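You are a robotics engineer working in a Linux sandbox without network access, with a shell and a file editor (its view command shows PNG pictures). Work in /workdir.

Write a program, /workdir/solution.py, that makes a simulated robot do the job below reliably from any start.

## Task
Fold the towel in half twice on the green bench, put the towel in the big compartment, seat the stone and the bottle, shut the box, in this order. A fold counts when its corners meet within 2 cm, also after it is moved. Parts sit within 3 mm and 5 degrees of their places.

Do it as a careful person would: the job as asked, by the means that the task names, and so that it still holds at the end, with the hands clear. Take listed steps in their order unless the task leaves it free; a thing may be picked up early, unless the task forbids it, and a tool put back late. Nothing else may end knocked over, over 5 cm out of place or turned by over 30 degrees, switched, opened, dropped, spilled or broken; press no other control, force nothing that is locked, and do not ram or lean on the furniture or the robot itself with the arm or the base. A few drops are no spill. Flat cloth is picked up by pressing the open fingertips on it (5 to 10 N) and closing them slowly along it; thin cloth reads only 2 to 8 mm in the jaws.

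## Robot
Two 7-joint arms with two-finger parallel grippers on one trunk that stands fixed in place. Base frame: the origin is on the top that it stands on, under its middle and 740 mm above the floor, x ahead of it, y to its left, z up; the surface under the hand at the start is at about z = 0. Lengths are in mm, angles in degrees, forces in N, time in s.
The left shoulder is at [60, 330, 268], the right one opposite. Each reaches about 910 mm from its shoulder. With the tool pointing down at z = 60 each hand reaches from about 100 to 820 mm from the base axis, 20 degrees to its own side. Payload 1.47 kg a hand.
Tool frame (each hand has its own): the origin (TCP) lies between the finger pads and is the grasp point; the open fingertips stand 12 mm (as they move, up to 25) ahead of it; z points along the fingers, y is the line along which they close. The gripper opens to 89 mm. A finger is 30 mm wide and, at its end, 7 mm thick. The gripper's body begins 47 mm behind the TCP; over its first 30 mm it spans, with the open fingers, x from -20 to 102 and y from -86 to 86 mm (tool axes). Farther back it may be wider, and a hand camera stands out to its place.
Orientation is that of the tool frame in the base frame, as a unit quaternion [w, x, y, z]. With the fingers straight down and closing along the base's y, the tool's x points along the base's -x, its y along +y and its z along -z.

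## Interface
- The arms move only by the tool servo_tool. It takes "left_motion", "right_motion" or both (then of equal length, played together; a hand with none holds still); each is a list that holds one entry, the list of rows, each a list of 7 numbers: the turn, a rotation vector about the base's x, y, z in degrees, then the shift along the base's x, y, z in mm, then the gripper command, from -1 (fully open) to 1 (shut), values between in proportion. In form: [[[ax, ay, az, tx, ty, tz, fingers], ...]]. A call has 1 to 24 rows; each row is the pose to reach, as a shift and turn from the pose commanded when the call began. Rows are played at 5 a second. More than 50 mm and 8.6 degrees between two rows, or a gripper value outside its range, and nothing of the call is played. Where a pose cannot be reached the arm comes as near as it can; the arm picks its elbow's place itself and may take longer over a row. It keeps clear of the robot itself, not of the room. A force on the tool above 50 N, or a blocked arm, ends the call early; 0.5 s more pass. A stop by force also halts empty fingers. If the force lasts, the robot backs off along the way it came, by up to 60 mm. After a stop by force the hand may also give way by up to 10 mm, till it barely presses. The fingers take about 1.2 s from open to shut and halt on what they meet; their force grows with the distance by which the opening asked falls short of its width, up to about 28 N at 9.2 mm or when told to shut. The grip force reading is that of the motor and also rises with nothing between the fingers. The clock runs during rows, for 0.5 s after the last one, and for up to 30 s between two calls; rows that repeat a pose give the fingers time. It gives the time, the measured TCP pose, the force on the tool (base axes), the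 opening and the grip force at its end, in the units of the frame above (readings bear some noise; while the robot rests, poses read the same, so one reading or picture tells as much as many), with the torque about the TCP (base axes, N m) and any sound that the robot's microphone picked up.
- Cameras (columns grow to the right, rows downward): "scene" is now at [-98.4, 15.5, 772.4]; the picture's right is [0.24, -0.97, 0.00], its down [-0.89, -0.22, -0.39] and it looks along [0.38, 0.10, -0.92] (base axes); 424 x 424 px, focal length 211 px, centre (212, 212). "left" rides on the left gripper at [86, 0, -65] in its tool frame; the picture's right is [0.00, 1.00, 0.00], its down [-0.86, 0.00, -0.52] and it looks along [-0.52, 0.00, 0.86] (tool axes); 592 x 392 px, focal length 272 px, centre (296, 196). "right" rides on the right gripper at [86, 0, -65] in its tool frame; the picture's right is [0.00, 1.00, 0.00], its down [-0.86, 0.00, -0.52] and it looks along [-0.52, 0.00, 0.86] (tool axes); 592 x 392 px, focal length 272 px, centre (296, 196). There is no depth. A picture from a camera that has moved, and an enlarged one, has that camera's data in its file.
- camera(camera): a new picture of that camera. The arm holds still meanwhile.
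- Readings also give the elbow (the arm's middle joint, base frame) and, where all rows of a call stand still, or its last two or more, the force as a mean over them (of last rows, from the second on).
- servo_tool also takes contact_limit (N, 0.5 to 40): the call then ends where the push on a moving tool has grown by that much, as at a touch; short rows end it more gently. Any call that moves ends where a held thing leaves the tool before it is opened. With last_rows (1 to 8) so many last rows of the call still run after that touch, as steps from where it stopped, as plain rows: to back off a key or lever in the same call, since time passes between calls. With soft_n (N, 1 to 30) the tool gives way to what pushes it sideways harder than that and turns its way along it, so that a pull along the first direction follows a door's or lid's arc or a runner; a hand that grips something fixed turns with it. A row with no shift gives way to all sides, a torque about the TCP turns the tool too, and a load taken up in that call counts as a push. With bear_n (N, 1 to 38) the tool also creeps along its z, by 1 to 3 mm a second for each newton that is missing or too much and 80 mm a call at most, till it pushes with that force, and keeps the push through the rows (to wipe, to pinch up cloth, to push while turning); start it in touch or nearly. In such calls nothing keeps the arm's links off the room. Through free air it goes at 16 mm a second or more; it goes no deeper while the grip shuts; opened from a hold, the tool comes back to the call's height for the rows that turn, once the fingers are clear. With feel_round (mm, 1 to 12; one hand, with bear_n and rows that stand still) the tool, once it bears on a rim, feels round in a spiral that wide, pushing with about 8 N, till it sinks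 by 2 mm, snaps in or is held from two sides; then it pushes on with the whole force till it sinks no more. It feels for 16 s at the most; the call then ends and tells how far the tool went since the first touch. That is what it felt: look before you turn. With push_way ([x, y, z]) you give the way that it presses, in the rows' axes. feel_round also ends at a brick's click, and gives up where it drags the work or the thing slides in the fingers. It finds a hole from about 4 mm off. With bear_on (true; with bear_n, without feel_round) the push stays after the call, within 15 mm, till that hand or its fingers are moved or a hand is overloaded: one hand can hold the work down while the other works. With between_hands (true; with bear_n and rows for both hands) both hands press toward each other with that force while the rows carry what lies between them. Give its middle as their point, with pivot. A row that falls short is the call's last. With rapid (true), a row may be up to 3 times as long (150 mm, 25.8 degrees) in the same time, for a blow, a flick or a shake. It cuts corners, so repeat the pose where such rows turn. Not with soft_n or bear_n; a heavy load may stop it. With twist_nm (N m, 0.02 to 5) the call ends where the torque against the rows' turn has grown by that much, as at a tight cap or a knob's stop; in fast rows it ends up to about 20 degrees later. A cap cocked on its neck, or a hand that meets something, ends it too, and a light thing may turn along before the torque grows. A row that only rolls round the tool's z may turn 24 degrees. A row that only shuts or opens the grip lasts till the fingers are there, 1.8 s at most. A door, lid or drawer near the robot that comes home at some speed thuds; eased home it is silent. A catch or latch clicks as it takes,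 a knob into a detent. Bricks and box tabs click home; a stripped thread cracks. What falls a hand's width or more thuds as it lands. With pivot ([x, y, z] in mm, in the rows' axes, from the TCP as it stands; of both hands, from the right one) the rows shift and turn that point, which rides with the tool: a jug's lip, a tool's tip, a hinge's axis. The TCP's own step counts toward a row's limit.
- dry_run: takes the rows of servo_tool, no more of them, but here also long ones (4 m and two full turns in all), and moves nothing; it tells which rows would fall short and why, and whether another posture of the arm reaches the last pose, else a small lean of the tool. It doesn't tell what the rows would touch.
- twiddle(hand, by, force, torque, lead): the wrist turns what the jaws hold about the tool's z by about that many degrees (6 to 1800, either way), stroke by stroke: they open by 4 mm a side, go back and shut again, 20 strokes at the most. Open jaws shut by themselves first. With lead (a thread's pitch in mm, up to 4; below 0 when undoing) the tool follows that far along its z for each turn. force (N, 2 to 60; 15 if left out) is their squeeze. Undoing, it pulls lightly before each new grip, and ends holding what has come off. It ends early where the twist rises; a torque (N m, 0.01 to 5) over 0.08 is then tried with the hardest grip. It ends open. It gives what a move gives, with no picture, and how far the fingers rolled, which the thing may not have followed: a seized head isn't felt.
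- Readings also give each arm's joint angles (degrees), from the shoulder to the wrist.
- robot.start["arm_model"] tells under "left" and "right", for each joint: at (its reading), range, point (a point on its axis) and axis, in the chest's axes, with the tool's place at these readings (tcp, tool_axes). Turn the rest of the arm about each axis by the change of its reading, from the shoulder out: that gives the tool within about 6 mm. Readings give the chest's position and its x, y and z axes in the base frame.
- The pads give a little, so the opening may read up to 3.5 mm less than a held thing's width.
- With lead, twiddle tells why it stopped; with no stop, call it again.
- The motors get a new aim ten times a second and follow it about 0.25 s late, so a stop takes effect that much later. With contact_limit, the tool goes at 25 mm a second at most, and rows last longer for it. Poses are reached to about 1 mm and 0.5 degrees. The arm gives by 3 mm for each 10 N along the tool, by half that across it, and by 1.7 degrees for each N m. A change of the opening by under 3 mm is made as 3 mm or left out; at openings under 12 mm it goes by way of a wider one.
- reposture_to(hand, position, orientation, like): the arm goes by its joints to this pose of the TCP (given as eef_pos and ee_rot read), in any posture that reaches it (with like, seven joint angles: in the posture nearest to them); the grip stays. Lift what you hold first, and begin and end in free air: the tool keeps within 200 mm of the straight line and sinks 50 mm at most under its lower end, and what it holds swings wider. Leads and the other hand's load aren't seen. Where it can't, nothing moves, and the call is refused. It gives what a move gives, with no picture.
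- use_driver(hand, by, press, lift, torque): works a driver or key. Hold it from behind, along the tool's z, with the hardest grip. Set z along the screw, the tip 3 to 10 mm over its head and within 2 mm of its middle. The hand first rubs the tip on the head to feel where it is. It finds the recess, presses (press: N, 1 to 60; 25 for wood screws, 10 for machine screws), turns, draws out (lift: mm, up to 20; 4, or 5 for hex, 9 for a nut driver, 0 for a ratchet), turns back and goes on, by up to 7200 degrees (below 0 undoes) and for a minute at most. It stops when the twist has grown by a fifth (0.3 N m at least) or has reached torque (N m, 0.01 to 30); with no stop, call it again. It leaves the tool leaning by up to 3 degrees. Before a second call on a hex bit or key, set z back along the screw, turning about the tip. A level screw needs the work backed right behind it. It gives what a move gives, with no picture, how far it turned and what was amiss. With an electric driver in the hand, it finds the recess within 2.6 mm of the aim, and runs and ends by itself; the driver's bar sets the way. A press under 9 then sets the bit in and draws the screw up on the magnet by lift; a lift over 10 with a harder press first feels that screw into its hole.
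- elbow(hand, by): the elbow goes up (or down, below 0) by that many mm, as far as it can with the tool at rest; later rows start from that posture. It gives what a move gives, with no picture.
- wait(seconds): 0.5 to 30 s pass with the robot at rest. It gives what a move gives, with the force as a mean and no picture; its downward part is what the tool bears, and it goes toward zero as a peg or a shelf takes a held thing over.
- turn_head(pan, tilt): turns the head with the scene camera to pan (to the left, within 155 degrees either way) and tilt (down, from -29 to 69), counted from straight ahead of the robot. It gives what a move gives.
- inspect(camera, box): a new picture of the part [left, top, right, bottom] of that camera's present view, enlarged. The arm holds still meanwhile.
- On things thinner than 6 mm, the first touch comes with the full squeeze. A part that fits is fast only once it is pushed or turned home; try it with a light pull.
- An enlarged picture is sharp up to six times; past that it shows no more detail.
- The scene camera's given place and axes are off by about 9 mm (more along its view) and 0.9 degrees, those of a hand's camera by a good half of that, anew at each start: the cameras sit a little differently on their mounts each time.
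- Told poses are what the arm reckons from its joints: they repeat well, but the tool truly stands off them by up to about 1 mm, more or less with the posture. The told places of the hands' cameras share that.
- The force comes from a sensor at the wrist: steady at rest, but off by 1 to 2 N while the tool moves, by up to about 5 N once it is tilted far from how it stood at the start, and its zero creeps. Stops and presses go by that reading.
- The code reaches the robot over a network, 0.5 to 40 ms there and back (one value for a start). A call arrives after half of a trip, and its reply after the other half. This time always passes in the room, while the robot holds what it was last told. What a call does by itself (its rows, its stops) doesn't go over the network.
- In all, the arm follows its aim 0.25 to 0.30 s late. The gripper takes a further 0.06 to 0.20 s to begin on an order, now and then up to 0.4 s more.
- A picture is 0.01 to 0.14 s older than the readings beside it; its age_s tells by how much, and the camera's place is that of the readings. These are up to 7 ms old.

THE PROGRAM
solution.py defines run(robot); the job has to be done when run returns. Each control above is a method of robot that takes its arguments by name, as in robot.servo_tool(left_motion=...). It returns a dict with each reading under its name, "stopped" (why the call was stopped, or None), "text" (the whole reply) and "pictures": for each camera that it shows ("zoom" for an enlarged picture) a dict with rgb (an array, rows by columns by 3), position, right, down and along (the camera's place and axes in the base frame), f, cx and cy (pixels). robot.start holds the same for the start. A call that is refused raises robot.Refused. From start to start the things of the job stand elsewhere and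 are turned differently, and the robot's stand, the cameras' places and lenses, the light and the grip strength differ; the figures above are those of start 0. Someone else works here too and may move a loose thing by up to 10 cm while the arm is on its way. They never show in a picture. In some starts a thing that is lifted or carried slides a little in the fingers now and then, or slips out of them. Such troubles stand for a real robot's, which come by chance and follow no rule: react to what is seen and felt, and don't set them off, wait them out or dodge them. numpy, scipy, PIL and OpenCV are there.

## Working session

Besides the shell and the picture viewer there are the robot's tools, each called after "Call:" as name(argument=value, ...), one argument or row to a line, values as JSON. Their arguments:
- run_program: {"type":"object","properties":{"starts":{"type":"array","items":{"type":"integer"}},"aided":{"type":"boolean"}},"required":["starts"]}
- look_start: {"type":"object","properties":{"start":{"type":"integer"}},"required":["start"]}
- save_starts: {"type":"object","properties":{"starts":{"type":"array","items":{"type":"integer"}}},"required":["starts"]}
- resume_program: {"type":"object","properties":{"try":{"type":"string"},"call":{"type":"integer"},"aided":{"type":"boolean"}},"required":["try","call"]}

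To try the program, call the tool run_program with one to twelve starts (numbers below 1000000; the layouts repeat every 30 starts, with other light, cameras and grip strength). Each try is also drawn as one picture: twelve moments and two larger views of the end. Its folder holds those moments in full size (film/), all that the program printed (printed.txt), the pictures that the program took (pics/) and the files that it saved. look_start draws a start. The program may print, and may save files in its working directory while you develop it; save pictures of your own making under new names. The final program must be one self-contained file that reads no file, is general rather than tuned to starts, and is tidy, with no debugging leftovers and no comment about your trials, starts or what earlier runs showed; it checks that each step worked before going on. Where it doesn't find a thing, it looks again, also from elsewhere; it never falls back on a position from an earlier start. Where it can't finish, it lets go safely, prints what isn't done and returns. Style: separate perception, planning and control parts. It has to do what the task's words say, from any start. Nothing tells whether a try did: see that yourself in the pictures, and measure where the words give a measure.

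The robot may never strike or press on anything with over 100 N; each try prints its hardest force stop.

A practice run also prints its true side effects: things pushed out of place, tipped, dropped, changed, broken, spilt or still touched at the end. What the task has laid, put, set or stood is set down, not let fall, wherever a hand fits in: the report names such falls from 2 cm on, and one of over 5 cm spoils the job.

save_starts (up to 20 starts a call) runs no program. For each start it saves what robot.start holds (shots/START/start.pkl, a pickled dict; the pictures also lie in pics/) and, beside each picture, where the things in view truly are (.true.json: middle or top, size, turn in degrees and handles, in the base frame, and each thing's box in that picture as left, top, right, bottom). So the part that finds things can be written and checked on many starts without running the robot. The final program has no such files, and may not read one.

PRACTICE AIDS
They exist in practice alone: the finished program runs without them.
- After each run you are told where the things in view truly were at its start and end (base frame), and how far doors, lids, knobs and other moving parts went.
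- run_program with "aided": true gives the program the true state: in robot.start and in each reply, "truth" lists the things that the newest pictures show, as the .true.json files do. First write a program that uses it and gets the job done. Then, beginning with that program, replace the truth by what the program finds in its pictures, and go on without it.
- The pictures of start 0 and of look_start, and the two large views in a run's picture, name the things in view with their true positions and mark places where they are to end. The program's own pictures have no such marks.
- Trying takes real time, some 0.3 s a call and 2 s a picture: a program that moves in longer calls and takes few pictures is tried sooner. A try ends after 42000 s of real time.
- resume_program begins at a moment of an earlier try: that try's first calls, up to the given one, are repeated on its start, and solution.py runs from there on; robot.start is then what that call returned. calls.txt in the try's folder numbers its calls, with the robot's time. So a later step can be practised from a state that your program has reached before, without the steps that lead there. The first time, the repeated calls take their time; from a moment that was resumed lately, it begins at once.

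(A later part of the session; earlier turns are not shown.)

View /workdir/dev/m.png

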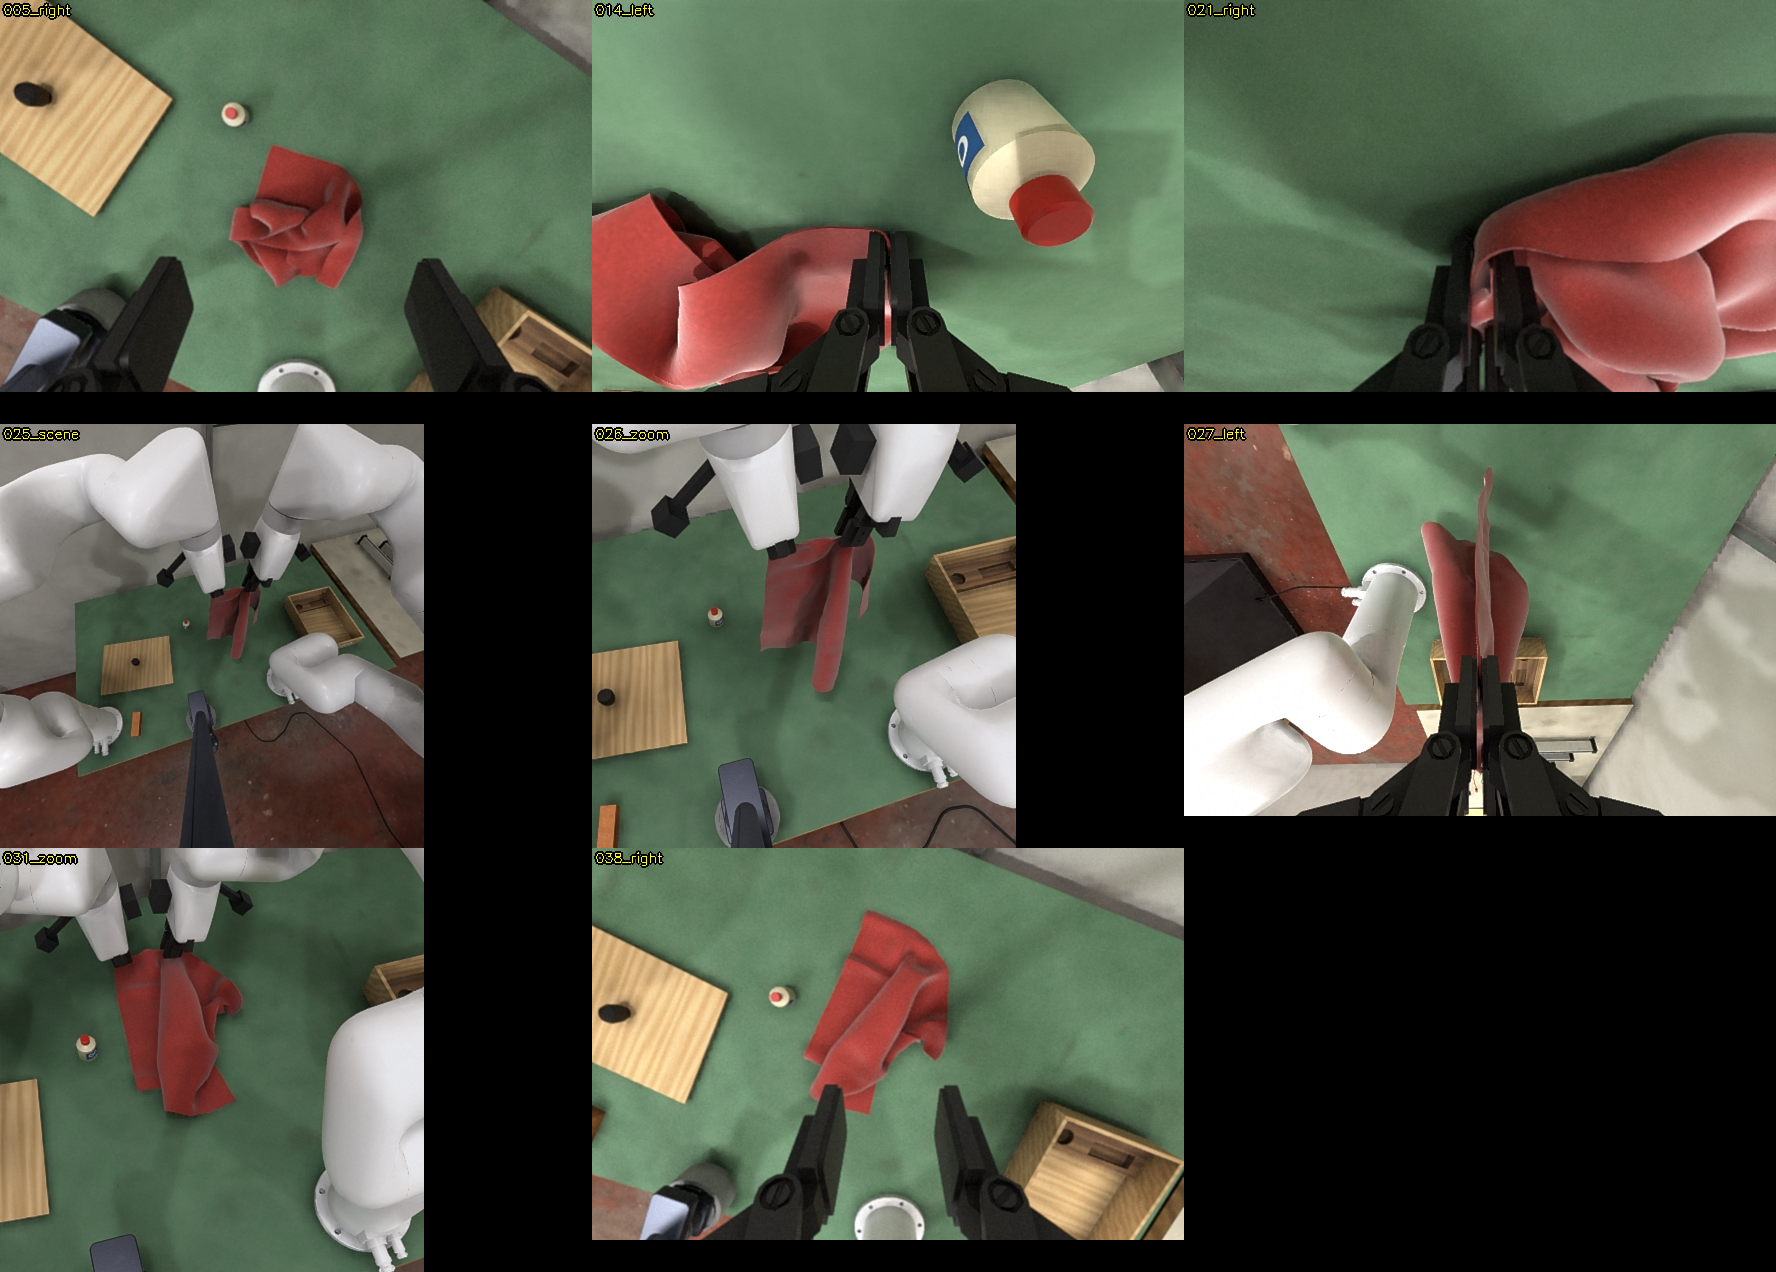

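```bash
cd /workdir; ls -la . src dev runs; cat src/a_head.py src/b_view.py
```

```text
.:
total 36
drwxr-xr-x  8 agent agent 4096 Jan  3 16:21 .
drwxr-xr-x 22 root  root  4096 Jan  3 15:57 ..
drwxr-xr-x  3 agent agent 4096 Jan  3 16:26 dev
drwxr-xr-x  2 agent agent 4096 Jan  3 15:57 pics
drwxr-xr-x 12 agent agent 4096 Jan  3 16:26 runs
drwxr-xr-x 22 agent agent 4096 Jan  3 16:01 shots
-rw-r--r--  1 agent agent 1175 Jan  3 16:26 solution.py
drwxr-xr-x  2 agent agent 4096 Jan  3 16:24 src
drwxr-xr-x  3 agent agent 4096 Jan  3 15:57 start0

dev:
total 9984
drwxr-xr-x 3 agent agent    4096 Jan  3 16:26 .
drwxr-xr-x 8 agent agent    4096 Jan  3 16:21 ..
drwxr-xr-x 2 agent agent    4096 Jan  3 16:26 __pycache__
-rw-r--r-- 1 agent agent     310 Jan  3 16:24 build.py
-rw-r--r-- 1 agent agent    1127 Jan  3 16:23 colors.py
-rw-r--r-- 1 agent agent  107537 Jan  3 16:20 iklog.pkl
-rw-r--r-- 1 agent agent    1731 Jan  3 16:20 iktest.py
-rw-r--r-- 1 agent agent   21283 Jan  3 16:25 lib.py
-rw-r--r-- 1 agent agent 2326907 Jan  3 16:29 m.png
-rw-r--r-- 1 agent agent   99285 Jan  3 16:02 maps.png
-rw-r--r-- 1 agent agent    1972 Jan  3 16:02 maps.py
-rw-r--r-- 1 agent agent     943 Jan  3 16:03 mont.py
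-rw-r--r-- 1 agent agent    1104 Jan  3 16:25 space.py
-rw-r--r-- 1 agent agent     871 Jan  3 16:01 survey.py
-rw-r--r-- 1 agent agent 2923569 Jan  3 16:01 survey0.png
-rw-r--r-- 1 agent agent 2759341 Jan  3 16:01 survey1.png
-rw-r--r-- 1 agent agent 1905719 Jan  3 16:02 towels.png
-rw-r--r-- 1 agent agent     400 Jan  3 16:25 truth.py
-rw-r--r-- 1 agent agent    4288 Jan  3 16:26 xl2.py
-rw-r--r-- 1 agent agent    6032 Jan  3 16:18 xlib.py

runs:
total 48
drwxr-xr-x 12 agent agent 4096 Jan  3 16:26 .
drwxr-xr-x  8 agent agent 4096 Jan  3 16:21 ..
drwxr-xr-x  3 agent agent 4096 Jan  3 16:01 002_start1
drwxr-xr-x  4 agent agent 4096 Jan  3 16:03 003_start0
drwxr-xr-x  4 agent agent 4096 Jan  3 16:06 004_start0
drwxr-xr-x  4 agent agent 4096 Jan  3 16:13 005_start0
drwxr-xr-x  4 agent agent 4096 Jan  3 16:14 006_start4
drwxr-xr-x  4 agent agent 4096 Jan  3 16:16 007_start4
drwxr-xr-x  4 agent agent 4096 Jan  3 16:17 008_start0
drwxr-xr-x  4 agent agent 4096 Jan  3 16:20 009_start0
drwxr-xr-x  4 agent agent 4096 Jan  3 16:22 010_start7
drwxr-xr-x  4 agent agent 4096 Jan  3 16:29 011_start19

src:
total 40
drwxr-xr-x 2 agent agent 4096 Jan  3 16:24 .
drwxr-xr-x 8 agent agent 4096 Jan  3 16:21 ..
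-rw-r--r-- 1 agent agent 4099 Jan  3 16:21 a_head.py
-rw-r--r-- 1 agent agent 4569 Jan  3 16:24 b_view.py
-rw-r--r-- 1 agent agent 8046 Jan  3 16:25 e_arm.py
-rw-r--r-- 1 agent agent 4569 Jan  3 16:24 h_control.py
"""Fold the towel twice, pack the cleaning kit and shut its box.

Lengths are in mm and angles in degrees, in the robot's base frame, unless a name says otherwise.
The file has four parts: perception (pictures to poses), planning (poses to motions),
control (motions to robot calls) and the job, which ties them together step by step.
"""
import itertools
from dataclasses import dataclass, field, replace

import cv2
import numpy as np
from scipy import ndimage
from scipy.optimize import least_squares
from scipy.spatial.transform import Rotation

HANDS = ("left", "right")
UP = np.array([0.0, 0.0, 1.0])


class Trouble(Exception):
    """A step did not work out; the caller may look again and retry."""


# ======================================================================================
# Geometry shared by all parts
# ======================================================================================

def other(hand):
    return HANDS[hand == "left"]


def unit(vector):
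    vector = np.asarray(vector, float)
    return vector / np.maximum(np.linalg.norm(vector, axis=-1, keepdims=True), 1e-9)


def norm(vector):
    return np.linalg.norm(vector, axis=-1)


def heading(vector):
    vector = np.asarray(vector, float)
    return np.degrees(np.arctan2(vector[..., 1], vector[..., 0]))


def direction(angle):
    angle = np.radians(angle)
    return np.stack([np.cos(angle), np.sin(angle)], -1)


def left_of(vector):
    vector = np.asarray(vector, float)
    return np.stack([-vector[..., 1], vector[..., 0]], -1)


def wrap(angle, period=360.0):
    return (angle + period / 2) % period - period / 2


def at_height(xy, z):
    xy = np.asarray(xy, float)[..., :2]
    return np.concatenate([xy, np.broadcast_to(z, xy.shape[:-1])[..., None]], -1)


def turn(axis, angle):
    """Rotation matrices about the axis 0, 1 or 2, for one angle or an array of angles."""
    angle = np.radians(angle)
    i, j = (axis + 1) % 3, (axis + 2) % 3
    matrix = np.zeros(np.shape(angle) + (3, 3))
    matrix[..., axis, axis] = 1.0
    matrix[..., i, i] = matrix[..., j, j] = np.cos(angle)
    matrix[..., j, i] = np.sin(angle)
    matrix[..., i, j] = -matrix[..., j, i]
    return matrix


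def turn_vector(matrix):
    return Rotation.from_matrix(matrix).as_rotvec(degrees=True)


def turn_matrix(vector):
    return Rotation.from_rotvec(vector, degrees=True).as_matrix()


FINGERS_DOWN = np.diag([-1.0, 1.0, -1.0])


def tool_axes(yaw, pitch=0.0, roll=0.0):
    """Fingers down with the camera on the side opposite to `yaw`; a positive pitch leans the wrist that way too."""
    return turn(2, yaw) @ turn(1, pitch) @ turn(0, roll) @ FINGERS_DOWN


@dataclass
class Pose:
    point: np.ndarray
    axes: np.ndarray

    def shifted(self, shift):
        return Pose(self.point + shift, self.axes)

    def at(self, z):
        return Pose(at_height(self.point, z), self.axes)

    def outward(self, local):
        return self.point + np.asarray(local, float) @ self.axes.T

    def inward(self, points):
        return (np.asarray(points, float) - self.point) @ self.axes

    def angles(self):
        return Rotation.from_matrix(self.axes @ FINGERS_DOWN).as_euler("ZYX", degrees=True)


@dataclass
class Rect:
    """A rectangle on the bench, with its first side along `yaw`."""
    centre: np.ndarray
    yaw: float
    size: tuple
    height: float = 0.0

    def outward(self, local):
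        local = np.asarray(local, float)
        along = direction(self.yaw)
        return self.centre + local[..., :1] * along + local[..., 1:2] * left_of(along)

    def inward(self, points):
        along = direction(self.yaw)
        return (np.asarray(points, float)[..., :2] - self.centre) @ np.stack([along, left_of(along)], 1)

    def corners(self):
        return self.outward(np.array([[1, 1], [-1, 1], [-1, -1], [1, -1]]) * np.array(self.size) / 2)

    def distance(self, points):
        """Signed distance from the outline, negative inside."""
        over = np.abs(self.inward(points)) - np.array(self.size) / 2
        return norm(np.maximum(over, 0)) + np.minimum(over.max(-1), 0)


# ======================================================================================
# Perception: cameras and colours
# ======================================================================================

class View:
    """One picture with its camera. `mount` corrects the told camera pose: a shift and a turn in its own axes."""

    def __init__(self, name, picture, mount, bench_tint=None):
        self.name = name
        self.rgb = np.asarray(picture["rgb"], np.float32)
        self.focal = float(picture["f"])
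        self.middle = np.array([picture["cx"], picture["cy"]], float) - 0.5
        axes = np.array([picture["right"], picture["down"], picture["along"]], float).T
        self.told = Pose(np.array(picture["position"], float), Rotation.from_matrix(axes).as_matrix())
        self.correct(mount)
        logs = np.log(cv2.GaussianBlur(self.rgb, (0, 0), 0.6) + 4.0)
        colours = np.stack([logs[..., 0] - logs[..., 1], logs[..., 1] - logs[..., 2], logs.mean(-1)], -1)
        self.bench_tint = self._bench_tint(colours, bench_tint)
        self.colours = colours - self.bench_tint

    @staticmethod
    def _bench_tint(colours, earlier):
        green = (colours[..., 0] < -0.15) & (colours[..., 1] > 0.08) & (colours[..., 1] < 0.45) & (colours[..., 2] > 3.5)
        if green.mean() > 0.03:
            return np.median(colours[green], axis=0)
        return np.array([-0.28, 0.27, 4.6], np.float32) if earlier is None else earlier

    def correct(self, mount):
        self.pose = Pose(self.told.outward(mount[:3]), self.told.axes @ turn_matrix(mount[3:]))

    def project(self, points):
        local = self.pose.inward(points)
        depth = np.where(local[..., 2:] > 1.0, local[..., 2:], 1e-3)
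        return self.middle + self.focal * local[..., :2] / depth

    def rays(self, pixels):
        flat = (np.asarray(pixels, float) - self.middle) / self.focal
        return unit(np.concatenate([flat, np.ones(flat.shape[:-1] + (1,))], -1) @ self.pose.axes.T)

    def on_plane(self, pixels, z):
        rays = self.rays(pixels)
        return self.pose.point + rays * (z - self.pose.point[2]) / np.minimum(rays[..., 2:], -1e-3)

    def holds(self, pixels, border=1.0):
        size = np.array(self.rgb.shape[1::-1]) - 1
        return ((pixels >= border) & (pixels <= size - border)).all(-1)

    def sample(self, image, pixels, outside=0.0):
        pixels = np.clip(pixels, -1e4, 1e4).astype(np.float32)
        sheet = pixels.reshape(-1, pixels.shape[-2], 2)
        values = cv2.remap(np.asarray(image, np.float32), sheet, None, cv2.INTER_LINEAR,
                           borderMode=cv2.BORDER_CONSTANT, borderValue=(outside,) * 3)
        return values.reshape(pixels.shape[:-1] + np.shape(image)[2:])

    def pixel_size(self, point):
        return self.pose.inward(point)[..., 2] / self.focal

    def material(self, name):
        """Mask of a material, told by its colour against that of the bench top."""
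        red, yellow, light = np.moveaxis(self.colours, -1, 0)
        if name == "bench":
            return (red < 0.14) & (np.abs(yellow) < 0.2)
        if name == "towel":
            return (red > 0.42) & (yellow < -0.04 + 0.1 * (red - 0.9).clip(0)) & (light > -1.7)
        if name == "wood":
            return (red > 0.3) & (red < 0.62) & (yellow > -0.02) & (light > -1.0)
        if name == "stone":
            return (red > 0.58) & (yellow > 0.09) & (light > -1.2)
        if name == "dark":
            return (light < -0.75) & (red > 0.1) & (red < 0.5)
        return (red > 0.14) & (red < 0.44) & (yellow < 0.03) & (light > -0.1)


class Grid:
    """Square cells on a level plane, for looking at the bench from straight above."""

    def __init__(self, centre, half_size, cell):
        self.cell = cell
        self.origin = np.asarray(centre, float)[:2] - half_size
        counts = np.ceil(2 * np.broadcast_to(half_size, 2) / cell).astype(int) + 1
        self.points = self.place(np.stack(np.meshgrid(np.arange(counts[0]), np.arange(counts[1])), -1))

    def place(self, cells):
        return self.origin + np.asarray(cells, float) * self.cell

    def cells(self, points):
        return (np.asarray(points, float)[..., :2] - self.origin) / self.cell

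    def show(self, view, image, z, outside=0.0):
        return view.sample(image, view.project(at_height(self.points, z)), outside)

    def read(self, image, points, outside=0.0):
        cells = self.cells(points)
        return ndimage.map_coordinates(np.asarray(image, float), [cells[..., 1], cells[..., 0]], order=1, cval=outside)
```

```bash
cd /workdir; cat src/e_arm.py src/h_control.py
```

```text
# ======================================================================================
# Planning: the arms and the room
# ======================================================================================

SHOULDER = {"left": np.array([60.0, 330.0, 268.0]), "right": np.array([60.0, -330.0, 268.0])}
JOINT_SIGNS = {"left": np.array([-1, 1, -1, 1, -1, 1, -1]), "right": np.ones(7)}
JOINT_LOW = np.array([-175, -116, -175, -3, -175, -95, -175])
JOINT_HIGH = np.array([175, 118, 175, 181, 175, 178, 175])
LINKS = np.array([[0, 0, 0], [0, 0, 0], [52.5, 0, 293], [-77.5, 0, 342.5], [0, 0, 0], [-76, 0, 97], [0, 0, 150]])
FULL_OPENING = 89.0
# Spheres round the links: joint, place in that joint's axes, radius.
ARM_SPHERES = [(1, (0, 55, 0), 55), (1, (0, -55, 0), 55), (1, (0, 0, 100), 80), (1, (0, 0, 200), 58),
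               (2, (52, 50, 293), 50), (2, (52, -50, 293), 50), (2, (15, 0, 260), 58),
               (3, (-77, 0, 60), 58), (3, (-77, 0, 150), 48), (3, (-77, 0, 240), 55),
               (5, (0, 35, 0), 44), (5, (0, -35, 0), 44), (5, (-76, 0, 0), 42), (5, (-76, 0, 60), 42),
               (6, (0, 14, 30), 40), (6, (0, -14, 30), 40), (6, (0, 25, 76), 29), (6, (0, -25, 76), 29),
               (6, (-86, 0, 85), 22), (6, (42, 0, 53), 22), (6, (0, 0, 125), 20), (6, (0, 0, 158), 17)]
SPHERE_JOINTS = np.array([sphere[0] for sphere in ARM_SPHERES])
SPHERE_PLACES = np.array([sphere[1] for sphere in ARM_SPHERES], float)
SPHERE_RADII = np.array([sphere[2] for sphere in ARM_SPHERES], float)
BEYOND_ELBOW = SPHERE_JOINTS >= 3
# The fixed parts of the robot, as upright or leaning rods: foot, head, radius.
POSTS = [((60, 330, 0), (60, 330, 268), 50), ((60, -330, 0), (60, -330, 268), 50),
         ((0, 0, 0), (0, 0, 30), 46), ((0, 0, 60), (-162, 0, 730), 24)]
FEET = [(np.array([60.0, 330.0]), 64.0), (np.array([60.0, -330.0]), 64.0), (np.array([0.0, 0.0]), 46.0),
        (np.array([-15.0, 330.0]), 25.0), (np.array([-15.0, -330.0]), 25.0)]


def tip_length(opening):
    """How far the fingertips stand ahead of the tool's origin."""
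    return 25.0 - 13.0 * (max(opening - 20.0, 0.0) / 69.0) ** 2


def gripper_points(opening):
    """Points on the skin of the fingers, their linkage, the gripper's body and its camera, in tool axes."""
    tip, half = tip_length(opening), opening / 2
    side = [(14, half + 6, tip), (15, half + 12.5, tip - 10), (15, half + 12.5, tip - 28), (15, half + 15, tip - 45),
            (12, half + 30, tip - 54), (12, 50 + 0.4 * opening, -38), (26, 50, -47), (26, 0, -47)]
    points = [(x * sx, y * sy, z) for x, y, z in side for sx in (-1, 0, 1) for sy in (-1, 1)]
    return np.array(points + [(x, y, -49) for x in (70, 102) for y in (-16, 16)], float)


def arm_chain(hand, joints):
    """Origins and axes of the seven joints, and the tool's pose, for any array of postures."""
    joints = np.asarray(joints, float)
    origin, frame = np.broadcast_to(SHOULDER[hand], joints.shape[:-1] + (3,)), np.eye(3)
    origins, frames = [], []
    for index in range(7):
        frame = frame @ turn(2 - index % 2, joints[..., index])
        origins.append(origin)
        frames.append(frame)
        origin = origin + frame @ LINKS[index]
    return np.stack(origins, -2), np.stack(frames, -3), Pose(origin, frame * [-1, -1, 1])


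def arm_spheres(hand, joints):
    origins, frames, _ = arm_chain(hand, joints)
    return origins[..., SPHERE_JOINTS, :] + (frames[..., SPHERE_JOINTS, :, :] @ SPHERE_PLACES[..., None])[..., 0]


def upright_posture(hand, pose):
    """Joint angles with the elbow straight up for any array of poses; NaN where the arm is too short."""
    point = np.asarray(pose.point, float)
    ahead = np.broadcast_to(pose.axes[..., 2], point.shape)
    flange = point - 247.0 * ahead - SHOULDER[hand]
    upper, lower = norm(LINKS[2]), norm(LINKS[3])
    forearm = flange * [1, 1, 0]
    with np.errstate(invalid="ignore"):
        for last in [False] * 7 + [True]:
            wrist = flange - 76.0 * unit(forearm - ahead * (forearm * ahead).sum(-1, keepdims=True))
            span = norm(wrist)
            cosines = np.stack([(upper ** 2 + span ** 2 - lower ** 2) / (2 * upper * span),
                                (lower ** 2 + span ** 2 - upper ** 2) / (2 * lower * span)])
            bends = np.degrees(np.arccos(cosines if last else cosines.clip(-1, 1)))
            slope = np.degrees(np.arctan2(norm(wrist[..., :2]), wrist[..., 2]))
            swing, lift, reach = heading(wrist), slope - bends[0] - 10.16, slope + bends[1] + 12.75
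            frame = turn(2, swing) @ turn(1, reach)
            forearm = frame[..., 2]
        rest = np.swapaxes(frame, -1, -2) @ (pose.axes * [-1, -1, 1])
        joints = np.stack([swing, lift, 0 * swing, reach - lift, heading(rest[..., 2]),
                           np.degrees(np.arccos(rest[..., 2, 2].clip(-1, 1))), heading(rest[..., 2, :] * [-1, 1, 1])], -1)
        return np.where(norm(arm_chain(hand, joints)[2].point - point)[..., None] < 1.0, joints, np.nan)


def follow(hand, joints, poses):
    """The postures that the arm goes through along rows: it moves its joints as little as it can."""
    joints, postures = np.array(joints, float), []
    for pose in poses:
        for _ in range(3):
            origins, frames, tool = arm_chain(hand, joints)
            axes = np.array([frames[index][:, 2 - index % 2] for index in range(7)])
            jacobian = np.vstack([np.cross(axes, tool.point - origins).T / 1000, axes.T])
            error = np.r_[(pose.point - tool.point) / 1000, np.radians(turn_vector(pose.axes @ tool.axes.T))]
            step = jacobian.T @ np.linalg.solve(jacobian @ jacobian.T + 1e-5 * np.eye(6), error)
            joints = joints + np.degrees(step.clip(-0.3, 0.3))
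        reached = norm(arm_chain(hand, joints)[2].point - pose.point) < 3.0
        postures.append(joints if reached else joints * np.nan)
    return np.array(postures)


def joint_slack(joints):
    return np.nan_to_num(np.minimum(joints - JOINT_LOW, JOINT_HIGH - joints).min(-1), nan=-90.0)


def arms_gap(left_joints, right_joints):
    left, right = arm_spheres("left", left_joints), arm_spheres("right", right_joints)
    gaps = norm(left[..., :, None, :] - right[..., None, :, :]) - SPHERE_RADII[:, None] - SPHERE_RADII
    return np.nan_to_num(gaps.min((-1, -2)), nan=-99.0)


def room_gap(hand, joints, walls):
    """Least distance of the arm from the walls (point, inward normal) and from the robot's fixed parts."""
    spheres = arm_spheres(hand, joints)
    gaps = [((spheres[..., :2] - point) @ normal - SPHERE_RADII).min(-1) for point, normal in walls]
    for foot, head, radius in POSTS:
        rod = np.subtract(head, foot)
        own = norm(np.subtract(head, SHOULDER[hand])) < 1
        chosen = SPHERE_JOINTS >= 5 if own else SPHERE_JOINTS >= 0
        offsets = spheres[..., chosen, :] - foot
        along = (offsets @ rod / (rod @ rod)).clip(0, 1)[..., None]
        gaps.append((norm(offsets - along * rod) - radius - SPHERE_RADII[chosen]).min(-1))
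    return np.nan_to_num(np.min(gaps, axis=0), nan=-99.0)


def things_gap(pose, opening, things):
    """Least distance of the gripper from the things on the bench, which are upright prisms."""
    points = pose.point[..., None, :] + gripper_points(opening) @ np.swapaxes(pose.axes, -1, -2)
    gap = np.full(points.shape[:-2], 999.0)
    for thing in things:
        gap = np.minimum(gap, np.maximum(thing.distance(points), points[..., 2] - thing.height).min(-1))
    return gap


def straight(start, goal, step=45.0, count=None):
    """Poses on the straight way from `start` (left out) to `goal`."""
    shift, twist = goal.point - start.point, turn_vector(goal.axes @ start.axes.T)
    count = count or int(max(1, np.ceil(norm(shift) / step), np.ceil(norm(twist) / 8.0)))
    return [Pose(start.point + shift * part, turn_matrix(twist * part) @ start.axes)
            for part in np.arange(1, count + 1) / count]


def stack(poses):
    return Pose(np.array([pose.point for pose in poses]), np.array([pose.axes for pose in poses]))


# ======================================================================================
# Control
# ======================================================================================

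class Slipped(Trouble):
    """What a hand held has left it."""


class Arms:
    """Moves the arms and keeps the last readings and the commanded poses."""

    ROWS_PER_CALL = 21

    def __init__(self, robot):
        self.robot = robot
        self.reply = robot.start
        self.aim = {hand: self.pose(hand) for hand in HANDS}
        self.opening = {hand: min(self.width(hand) + 0.1, FULL_OPENING) for hand in HANDS}

    def pose(self, hand):
        w, x, y, z = self.reply[f"{hand}_ee_rot"]
        return Pose(np.array(self.reply[f"{hand}_eef_pos"], float), Rotation.from_quat([x, y, z, w]).as_matrix())

    def joints(self, hand):
        return np.array(self.reply[f"{hand}_joint angles"], float) * JOINT_SIGNS[hand]

    def width(self, hand):
        return float(self.reply[f"{hand}_grip_width"])

    def force(self, hand):
        return np.array(self.reply[f"{hand}_wrist_force"], float)

    def _rows(self, hand, poses, openings):
        aim = self.aim[hand]
        return [[[float(value) for value in (*turn_vector(pose.axes @ aim.axes.T), *(pose.point - aim.point),
                                             np.clip(1 - 2 * opening / FULL_OPENING, -1, 1))]
                 for pose, opening in zip(poses, openings)]]

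    def play(self, paths, openings=None, **options):
        """Plays a list of poses for each given hand. Returns whether a touch that was asked for ended it."""
        count = max(len(path) for path in paths.values())
        paths = {hand: list(path) + [path[-1]] * (count - len(path)) for hand, path in paths.items()}
        grips = {hand: np.broadcast_to((openings or self.opening)[hand], count) for hand in paths}
        for first in range(0, count, self.ROWS_PER_CALL):
            part = slice(first, first + self.ROWS_PER_CALL)
            motions = {f"{hand}_motion": self._rows(hand, paths[hand][part], grips[hand][part]) for hand in paths}
            try:
                self.reply = self.robot.servo_tool(**motions, **options)
            except self.robot.Refused as refusal:
                raise Trouble(f"a move was refused: {refusal}")
            stopped = self.reply["stopped"] or ""
            fell_short = "out of reach" in self.reply["text"]
            for hand in paths:
                self.opening[hand] = float(grips[hand][part][-1])
                goal, pose = paths[hand][part][-1], self.pose(hand)
                lost = stopped or fell_short or "bear_n" in options or "soft_n" in options
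                self.aim[hand] = pose if lost else goal
            if "as much as was asked" in stopped:
                return True
            if stopped or fell_short:
                raise (Slipped if "left the" in stopped or "slip" in stopped else Trouble)(stopped or "out of reach")
        return False

    def move(self, goals, step=45.0, settle=0, **options):
        """Takes the given hands on straight ways to their goals, all arriving together."""
        count = max(len(straight(self.aim[hand], goal, step)) for hand, goal in goals.items())
        return self.play({hand: straight(self.aim[hand], goal, count=count) + [goal] * settle
                          for hand, goal in goals.items()}, **options)

    def shift(self, hand, shift, **options):
        return self.move({hand: self.aim[hand].shifted(shift)}, **options)

    def grip(self, openings, rows=1):
        ramps = {hand: np.linspace(self.opening[hand], opening, rows + 1)[1:] for hand, opening in openings.items()}
        self.play({hand: [self.aim[hand]] * rows for hand in openings}, ramps)

    def reposture(self, hand, joints):
        pose = arm_chain(hand, joints)[2]
        x, y, z, w = Rotation.from_matrix(pose.axes).as_quat()
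        try:
            self.reply = self.robot.reposture_to(hand=hand, position=pose.point.tolist(), orientation=[w, x, y, z],
                                                 like=(joints * JOINT_SIGNS[hand]).tolist())
        except self.robot.Refused as refusal:
            raise Trouble(f"a posture was refused: {refusal}")
        arrived = norm(self.pose(hand).point - pose.point) < 4.0
        self.aim[hand] = pose if arrived else self.pose(hand)
        if self.reply["stopped"] or not arrived:
            raise Trouble(self.reply["stopped"] or "the arm did not reach its posture")

    def wait(self, seconds):
        self.reply = self.robot.wait(seconds=seconds)
```

```bash
cd /workdir; cat dev/xl2.py; cat dev/build.py dev/truth.py dev/mont.py; cat solution.py
```

```text
"""Experiment helpers on top of lib."""
from lib import *
import time,pickle,os
np.set_printoptions(precision=1,suppress=True,linewidth=200)
KNOWN=('time','left_','right_','chest','head','left joints','right joints')
class X(Arms):
    def __init__(s,r):
        super().__init__(r); s.n=0; s.t0=time.time()
    def say(s,tag,hands=HANDS):
        print(f"[{tag}] t{s.reply['time']} real {time.time()-s.t0:.0f}",*[f"{h[0]}:{s.pose(h).point} F{s.force(h)} w{s.width(h)} g{s.reply[h+'_gripper_force']}" for h in hands],[l for l in s.reply['text'].split('\n') if not l.startswith(KNOWN)])
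    def look(s,cam,box=None):
        r=s.robot.inspect(camera=cam,box=box) if box else s.robot.camera(camera=cam)
        s.truth={t['name']:t for t in r.get('truth',[])}
        return View(cam,r['pictures']['zoom' if box else cam],np.zeros(6))
    def scene(s,c,half=260):
        if not hasattr(s,'sv'): s.sv=s.look('scene')
        px=s.sv.project(at_height(np.array(c)+half*np.array([[1,1],[1,-1],[-1,1],[-1,-1]]),0.)); lo,hi=px.min(0),px.max(0)
        m=(lo+hi)/2; h=(hi-lo).max()/2
        return s.look('scene',[int(m[0]-h),int(m[1]-h),int(m[0]+h),int(m[1]+h)])
    def towel(s,tag=''):
        t=s.truth.get('towel')
        if t: print('   towel',tag,t['own_corners'],'open',t['lies_open'],'top',t['top_z'],{k:v for k,v in t.items() if k not in ('name','centre','corners','own_corners','lies_open','top_z','box')}); return np.array(t['own_corners'])
    def travel(s,h,pose):
        q=upright_posture(h,pose); assert joint_slack(q)>0,(h,pose.point,pose.angles(),q)
        s.reposture(h,q)
    def standby(s,h):
        sg=1 if h=='left' else -1
        s.travel(h,Pose(np.array([400,sg*560.,230]),tool_axes(180+sg*35)))
    def above(s,h,xy,z=380,pitch=20,yaw=None):
        for yw in ([yaw] if yaw is not None else heading(np.array(xy)-SHOULDER[h][:2])+np.array([180,140,220,100,260])):
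            A=tool_axes(yw,pitch); cam=A@[86,0,-65]; al=A@[-.518,0,.855]
            p=at_height(xy,0.)-al*(z/-al[2])-cam
            if joint_slack(upright_posture(h,Pose(p,A)))>3: break
        s.travel(h,Pose(p,A)); return s.look(h)
    def pinch_pose(s,xy,yaw,lean=0,w=40,roll=0):
        A=tool_axes(yaw,lean,roll); return Pose(at_height(xy,15*abs(np.sin(np.radians(lean))))-A[:,2]*tip_length(w),A)
    def pinch(s,goals,w=40,force=7,n=5,hover=True):
        if hover:
            for h,p in goals.items(): s.travel(h,p.shifted(UP*75))
        for h in goals: s.opening[h]=w
        s.move({h:p.shifted(UP*9) for h,p in goals.items()},step=20,settle=2)
        for h,p in goals.items():
            s.move({h:p.shifted(-UP*4)},step=5,contact_limit=3)
            s.play({h:[s.aim[h]]*(n+3)},{h:np.r_[w,np.linspace(w,0,n+1),0]},bear_n=force); s.say('pinch',[h])
            s.shift(h,UP*3)
    def carry(s,fn,n,settle=0):
        P=[fn(u) for u in np.r_[np.arange(1,n+1)/n,np.ones(settle)]]
        s.play({h:[p[h] for p in P] for h in P[0]})
def outline(view,centre,half=330,z=1.5):
    g=Grid(centre,half,1.0); m=g.show(view,view.material('towel'),z)>0.5
    m=cv2.morphologyEx(m.astype(np.uint8),cv2.MORPH_CLOSE,np.ones((3,3),np.uint8))
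    c=max(cv2.findContours(m,cv2.RETR_EXTERNAL,cv2.CHAIN_APPROX_NONE)[0],key=cv2.contourArea)[:,0]
    p=ndimage.gaussian_filter1d(g.place(c),1.5,axis=0,mode='wrap')
    if (p[:,0]*np.roll(p[:,1],-1)-p[:,1]*np.roll(p[:,0],-1)).sum()<0: p=p[::-1]
    return p
def edges_at(p,c,n=60):
    i=norm(p-c[:2]).argmin(); k=np.arange(-15,16); j=(i+k)%len(p)
    sc=norm(p[j]-(p[(j+20)%len(p)]+p[(j-20)%len(p)])/2); i=j[sc.argmax()]
    return p[i],unit(p[(i+n)%len(p)]-p[i]),unit(p[(i-n)%len(p)]-p[i]),i
def yaw_cam(d): return heading(-np.asarray(d))
def pair(m,a,sep,lean):
    u=direction(a); U=at_height(u,0.)
    return {'left':Pose(np.array(m)+U*sep/2,tool_axes(yaw_cam(u),lean)),'right':Pose(np.array(m)-U*sep/2,tool_axes(yaw_cam(-u),lean))}
def pair_to(x,m,a,sep,lean,step=35,settle=0):
    l,r=x.aim['left'].point,x.aim['right'].point; m0=(l+r)/2; a0=heading(l-r); s0=norm((l-r)[:2]); l0=x.aim['left'].angles()[1]; m=np.array(m,float)
    n=int(max(1,np.ceil((norm(m-m0)+abs(np.radians(a-a0))*sep/2+abs(sep-s0)/2)/step),np.ceil(abs(a-a0)/7),np.ceil(abs(lean-l0)/5)))
    x.carry(lambda u:pair(m0+(m-m0)*u,a0+(a-a0)*u,s0+(sep-s0)*u,l0+(lean-l0)*u),n,settle)
import glob,sys
src=''.join(open(f).read() for f in sorted(glob.glob('/workdir/src/[a-z]_*.py')))
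open('/workdir/dev/lib.py','w').write(src)
if len(sys.argv)>1:
    extra='' if sys.argv[1]=='final' else ''.join('\n\n'+open(f).read() for f in sys.argv[1:])
    open('/workdir/solution.py','w').write(src+extra)
from lib import *
import json
def things_of(s):
    th={}
    for c in ['scene','left','right']:
        for t in json.load(open(f'/workdir/shots/{s}/pics/000_{c}.true.json'))['things']: th[t['name']]=t
    return th
def rect_of(t):
    if 'top' in t: return Rect(np.array(t['top'][:2]),t['yaw'],tuple(t['size']))
    return Rect(np.array(t['centre'][:2]),t['yaw'],tuple(t['size'][:2]),t['size'][2])
import sys,cv2,numpy as np,glob,os
def mont(files,out,cols=3,w=592,h=392):
    ims=[]
    for f in files:
        im=cv2.imread(f); s=min(w/im.shape[1],h/im.shape[0]); im=cv2.resize(im,None,fx=s,fy=s,interpolation=cv2.INTER_AREA if s<1 else cv2.INTER_CUBIC)
        c=np.zeros((h,w,3),np.uint8); c[:min(h,im.shape[0]),:min(w,im.shape[1])]=im[:h,:w]
        lab=os.path.basename(f)[:-4]
        d=[x for x in f.split('/') if '_start' in x]
        if d and len({os.path.dirname(x) for x in files})>1: lab=d[0].replace('start','s')+' '+lab
        cv2.putText(c,lab,(3,14),0,0.45,(0,0,0),3); cv2.putText(c,lab,(3,14),0,0.45,(0,255,255),1); ims.append(c)
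    while len(ims)%cols: ims.append(np.zeros_like(ims[0]))
    cv2.imwrite(out,np.vstack([np.hstack(ims[i:i+cols]) for i in range(0,len(ims),cols)]))
if __name__=='__main__':
    cols=int(sys.argv[1]); w,h=map(int,sys.argv[2].split('x'))
    mont(sys.argv[3:],'/workdir/dev/m.png',cols,w,h)
import sys; sys.path.insert(0,'/workdir/dev')
from xl2 import *
def run(robot):
    x=X(robot)
    robot.turn_head(pan=-15,tilt=62)
    x.standby('left')
    v=x.above('right',[330,-150]); K=x.towel()
    p=outline(v,[300,-170]); A,e1,e2,_=edges_at(p,K[3]); print(A,e1,e2)
    e,n=(e1,e2) if e1[1]<e2[1] else (e2,e1)
    A=K[3,:2]
    x.travel('right',Pose(np.array([420,-350,150.]),tool_axes(yaw_cam(e))))
    x.pinch({'left':x.pinch_pose(A+15*e+12*n,yaw_cam(-e),-12)}); x.look('left')
    x.pinch({'right':x.pinch_pose(A+95*e+12*n,yaw_cam(e),-12)}); x.look('right'); x.towel()
    l,r=x.aim['left'].point,x.aim['right'].point; m=(l+r)/2; a=heading(l-r); s=norm((l-r)[:2]); print(m,a,s)
    pair_to(x,[m[0]-50,m[1]-30,250],a,s,-12)
    pair_to(x,[230,-150,400],90,s,-12,settle=3); x.say('hang')
    x.scene([400,-170],350); x.towel(); x.look('left')
    pair_to(x,[230,-150,365],90,s,-12)
    pair_to(x,[530,-150,32],90,s,-12,step=25); x.say('laid')
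    x.scene([370,-200]); x.towel()
    x.grip({'left':40,'right':40},3)
    x.move({h:x.aim[h].shifted([-30,60 if h=='left' else -60,90]) for h in HANDS})
    x.standby('left')
    x.above('right',[370,-200],430); x.towel()
```

```bash
cd /workdir; cat runs/011_start19/printed.txt; cat runs/011_start19/calls.txt; ls runs/011_start19 runs/011_start19/pics; cat shots/19/pics/000_scene.true.json | head -80
```

```text
   towel  [[273.0, -173.0, 1.0], [237.0, -217.0, 13.0], [243.0, -240.0, 10.0], [372.0, -79.0, 1.0]] open 0.3 top 54.0 {}
[371.8 -84.5] [-1.  -0.2] [ 0.3 -1. ]
[pinch] t20.3 real 23 l:[362.7 -93.8  27.3] F[-2.9 -1.1  6.9] w2.5 g26.7 []
[pinch] t29.0 real 54 r:[ 390.8 -176.8   28.2] F[-1.  -1.1  7.5] w9.4 g22.0 []
   towel  [[273.0, -173.0, 1.0], [238.0, -219.0, 12.0], [248.0, -239.0, 8.0], [361.0, -83.0, 1.0]] open 0.3 top 41.0 {}
[ 376.8 -135.3   30.8] 108.70374697129525 87.62767827575945
[hang] t34.2 real 74 l:[ 230.8 -104.1  397.2] F[ 0.4 -0.1 -0.3] w2.5 g27.3 r:[ 229.6 -193.6  397.2] F[-0.1 -0.2 -1. ] w8.6 g21.6 []
   towel  [[246.0, -82.0, 96.0], [213.0, -204.0, 37.0], [207.0, -223.0, 207.0], [231.0, -95.0, 371.0]] open 0.12 top 387.0 {}
[laid] t39.4 real 92 l:[ 530.9 -105.1   30. ] F[ 0.3 -0.4  0.1] w2.5 g26.6 r:[ 529.5 -194.1   29.2] F[0.  0.3 0.7] w8.6 g21.6 []
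   towel  [[325.0, -82.0, 1.0], [246.0, -214.0, 5.0], [378.0, -259.0, 37.0], [531.0, -96.0, 3.0]] open 0.46 top 46.0 {}
   towel  [[325.0, -82.0, 1.0], [246.0, -214.0, 5.0], [379.0, -270.0, 32.0], [543.0, -90.0, 1.0]] open 0.47 top 46.0 {}
1 1.1 s turn_head
2 4.6 s reposture_to
3 8.2 s reposture_to
4 8.2 s camera
5 10.4 s reposture_to
6 14.1 s reposture_to
7 15.9 s servo_tool
8 17.2 s servo_tool
9 20.3 s servo_tool
10 21.1 s servo_tool
11 21.1 s camera
12 22.4 s reposture_to
13 24.2 s servo_tool
14 25.5 s servo_tool
15 29.0 s servo_tool
16 29.8 s servo_tool
17 29.8 s camera
18 31.9 s servo_tool
19 34.2 s servo_tool
20 34.3 s camera
21 34.3 s inspect
22 34.3 s camera
23 35.3 s servo_tool
24 39.4 s servo_tool
25 39.4 s inspect
26 46.6 s servo_tool
27 47.9 s servo_tool
28 50.9 s reposture_to
29 53.3 s reposture_to
30 53.3 s camera
runs/011_start19:
calls.txt
film
film.png
pics
printed.txt
solution.py

runs/011_start19/pics:
000_left.json
000_left.png
000_right.json
000_right.png
000_scene.json
000_scene.png
005_right.json
005_right.png
014_left.json
014_left.png
021_right.json
021_right.png
025_scene.json
025_scene.png
026_zoom.json
026_zoom.png
027_left.json
027_left.png
031_zoom.json
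031_zoom.png
038_right.json
038_right.png
{"time_s": 0.0, "things": [{"name": "towel", "centre": [291.0, -171.0, 14.0], "corners": [[391.0, -210.0, 1.0], [372.0, -79.0, 1.0], [230.0, -106.0, 17.0], [252.0, -272.0, 1.0]], "top_z": 54.0, "own_corners": [[273.0, -173.0, 1.0], [237.0, -217.0, 13.0], [243.0, -240.0, 10.0], [372.0, -79.0, 1.0]], "lies_open": 0.3, "box": [195, 154, 248, 194]}, {"name": "green bench", "top": [314.0, -164.0, 0.0], "size": [1190.0, 690.0], "yaw": -87.0}, {"name": "cleaning kit box", "centre": [255.0, -574.0, 31.0], "size": [202.0, 264.0, 62.0], "yaw": -89.0, "tilt": 0, "foot_top_z": [0.0, 62.0], "box": [283, 131, 361, 183]}, {"name": "oilstone", "centre": [37.0, 219.0, 13.0], "size": [75.0, 25.0, 25.0], "yaw": 171.0, "tilt": 0, "foot_top_z": [0.0, 25.0], "box": [134, 254, 143, 277]}, {"name": "dropper bottle", "centre": [377.0, -21.0, 23.0], "size": [28.0, 28.0, 45.0], "yaw": -50.0, "tilt": 0, "foot_top_z": [0.0, 45.0], "box": [177, 162, 185, 172]}, {"name": "kit box lid", "centre": [258.0, 199.0, 20.0], "size": [202.0, 264.0, 39.0], "yaw": 176.0, "tilt": 0, "foot_top_z": [0.0, 39.0], "box": [98, 179, 171, 240]}]}
```

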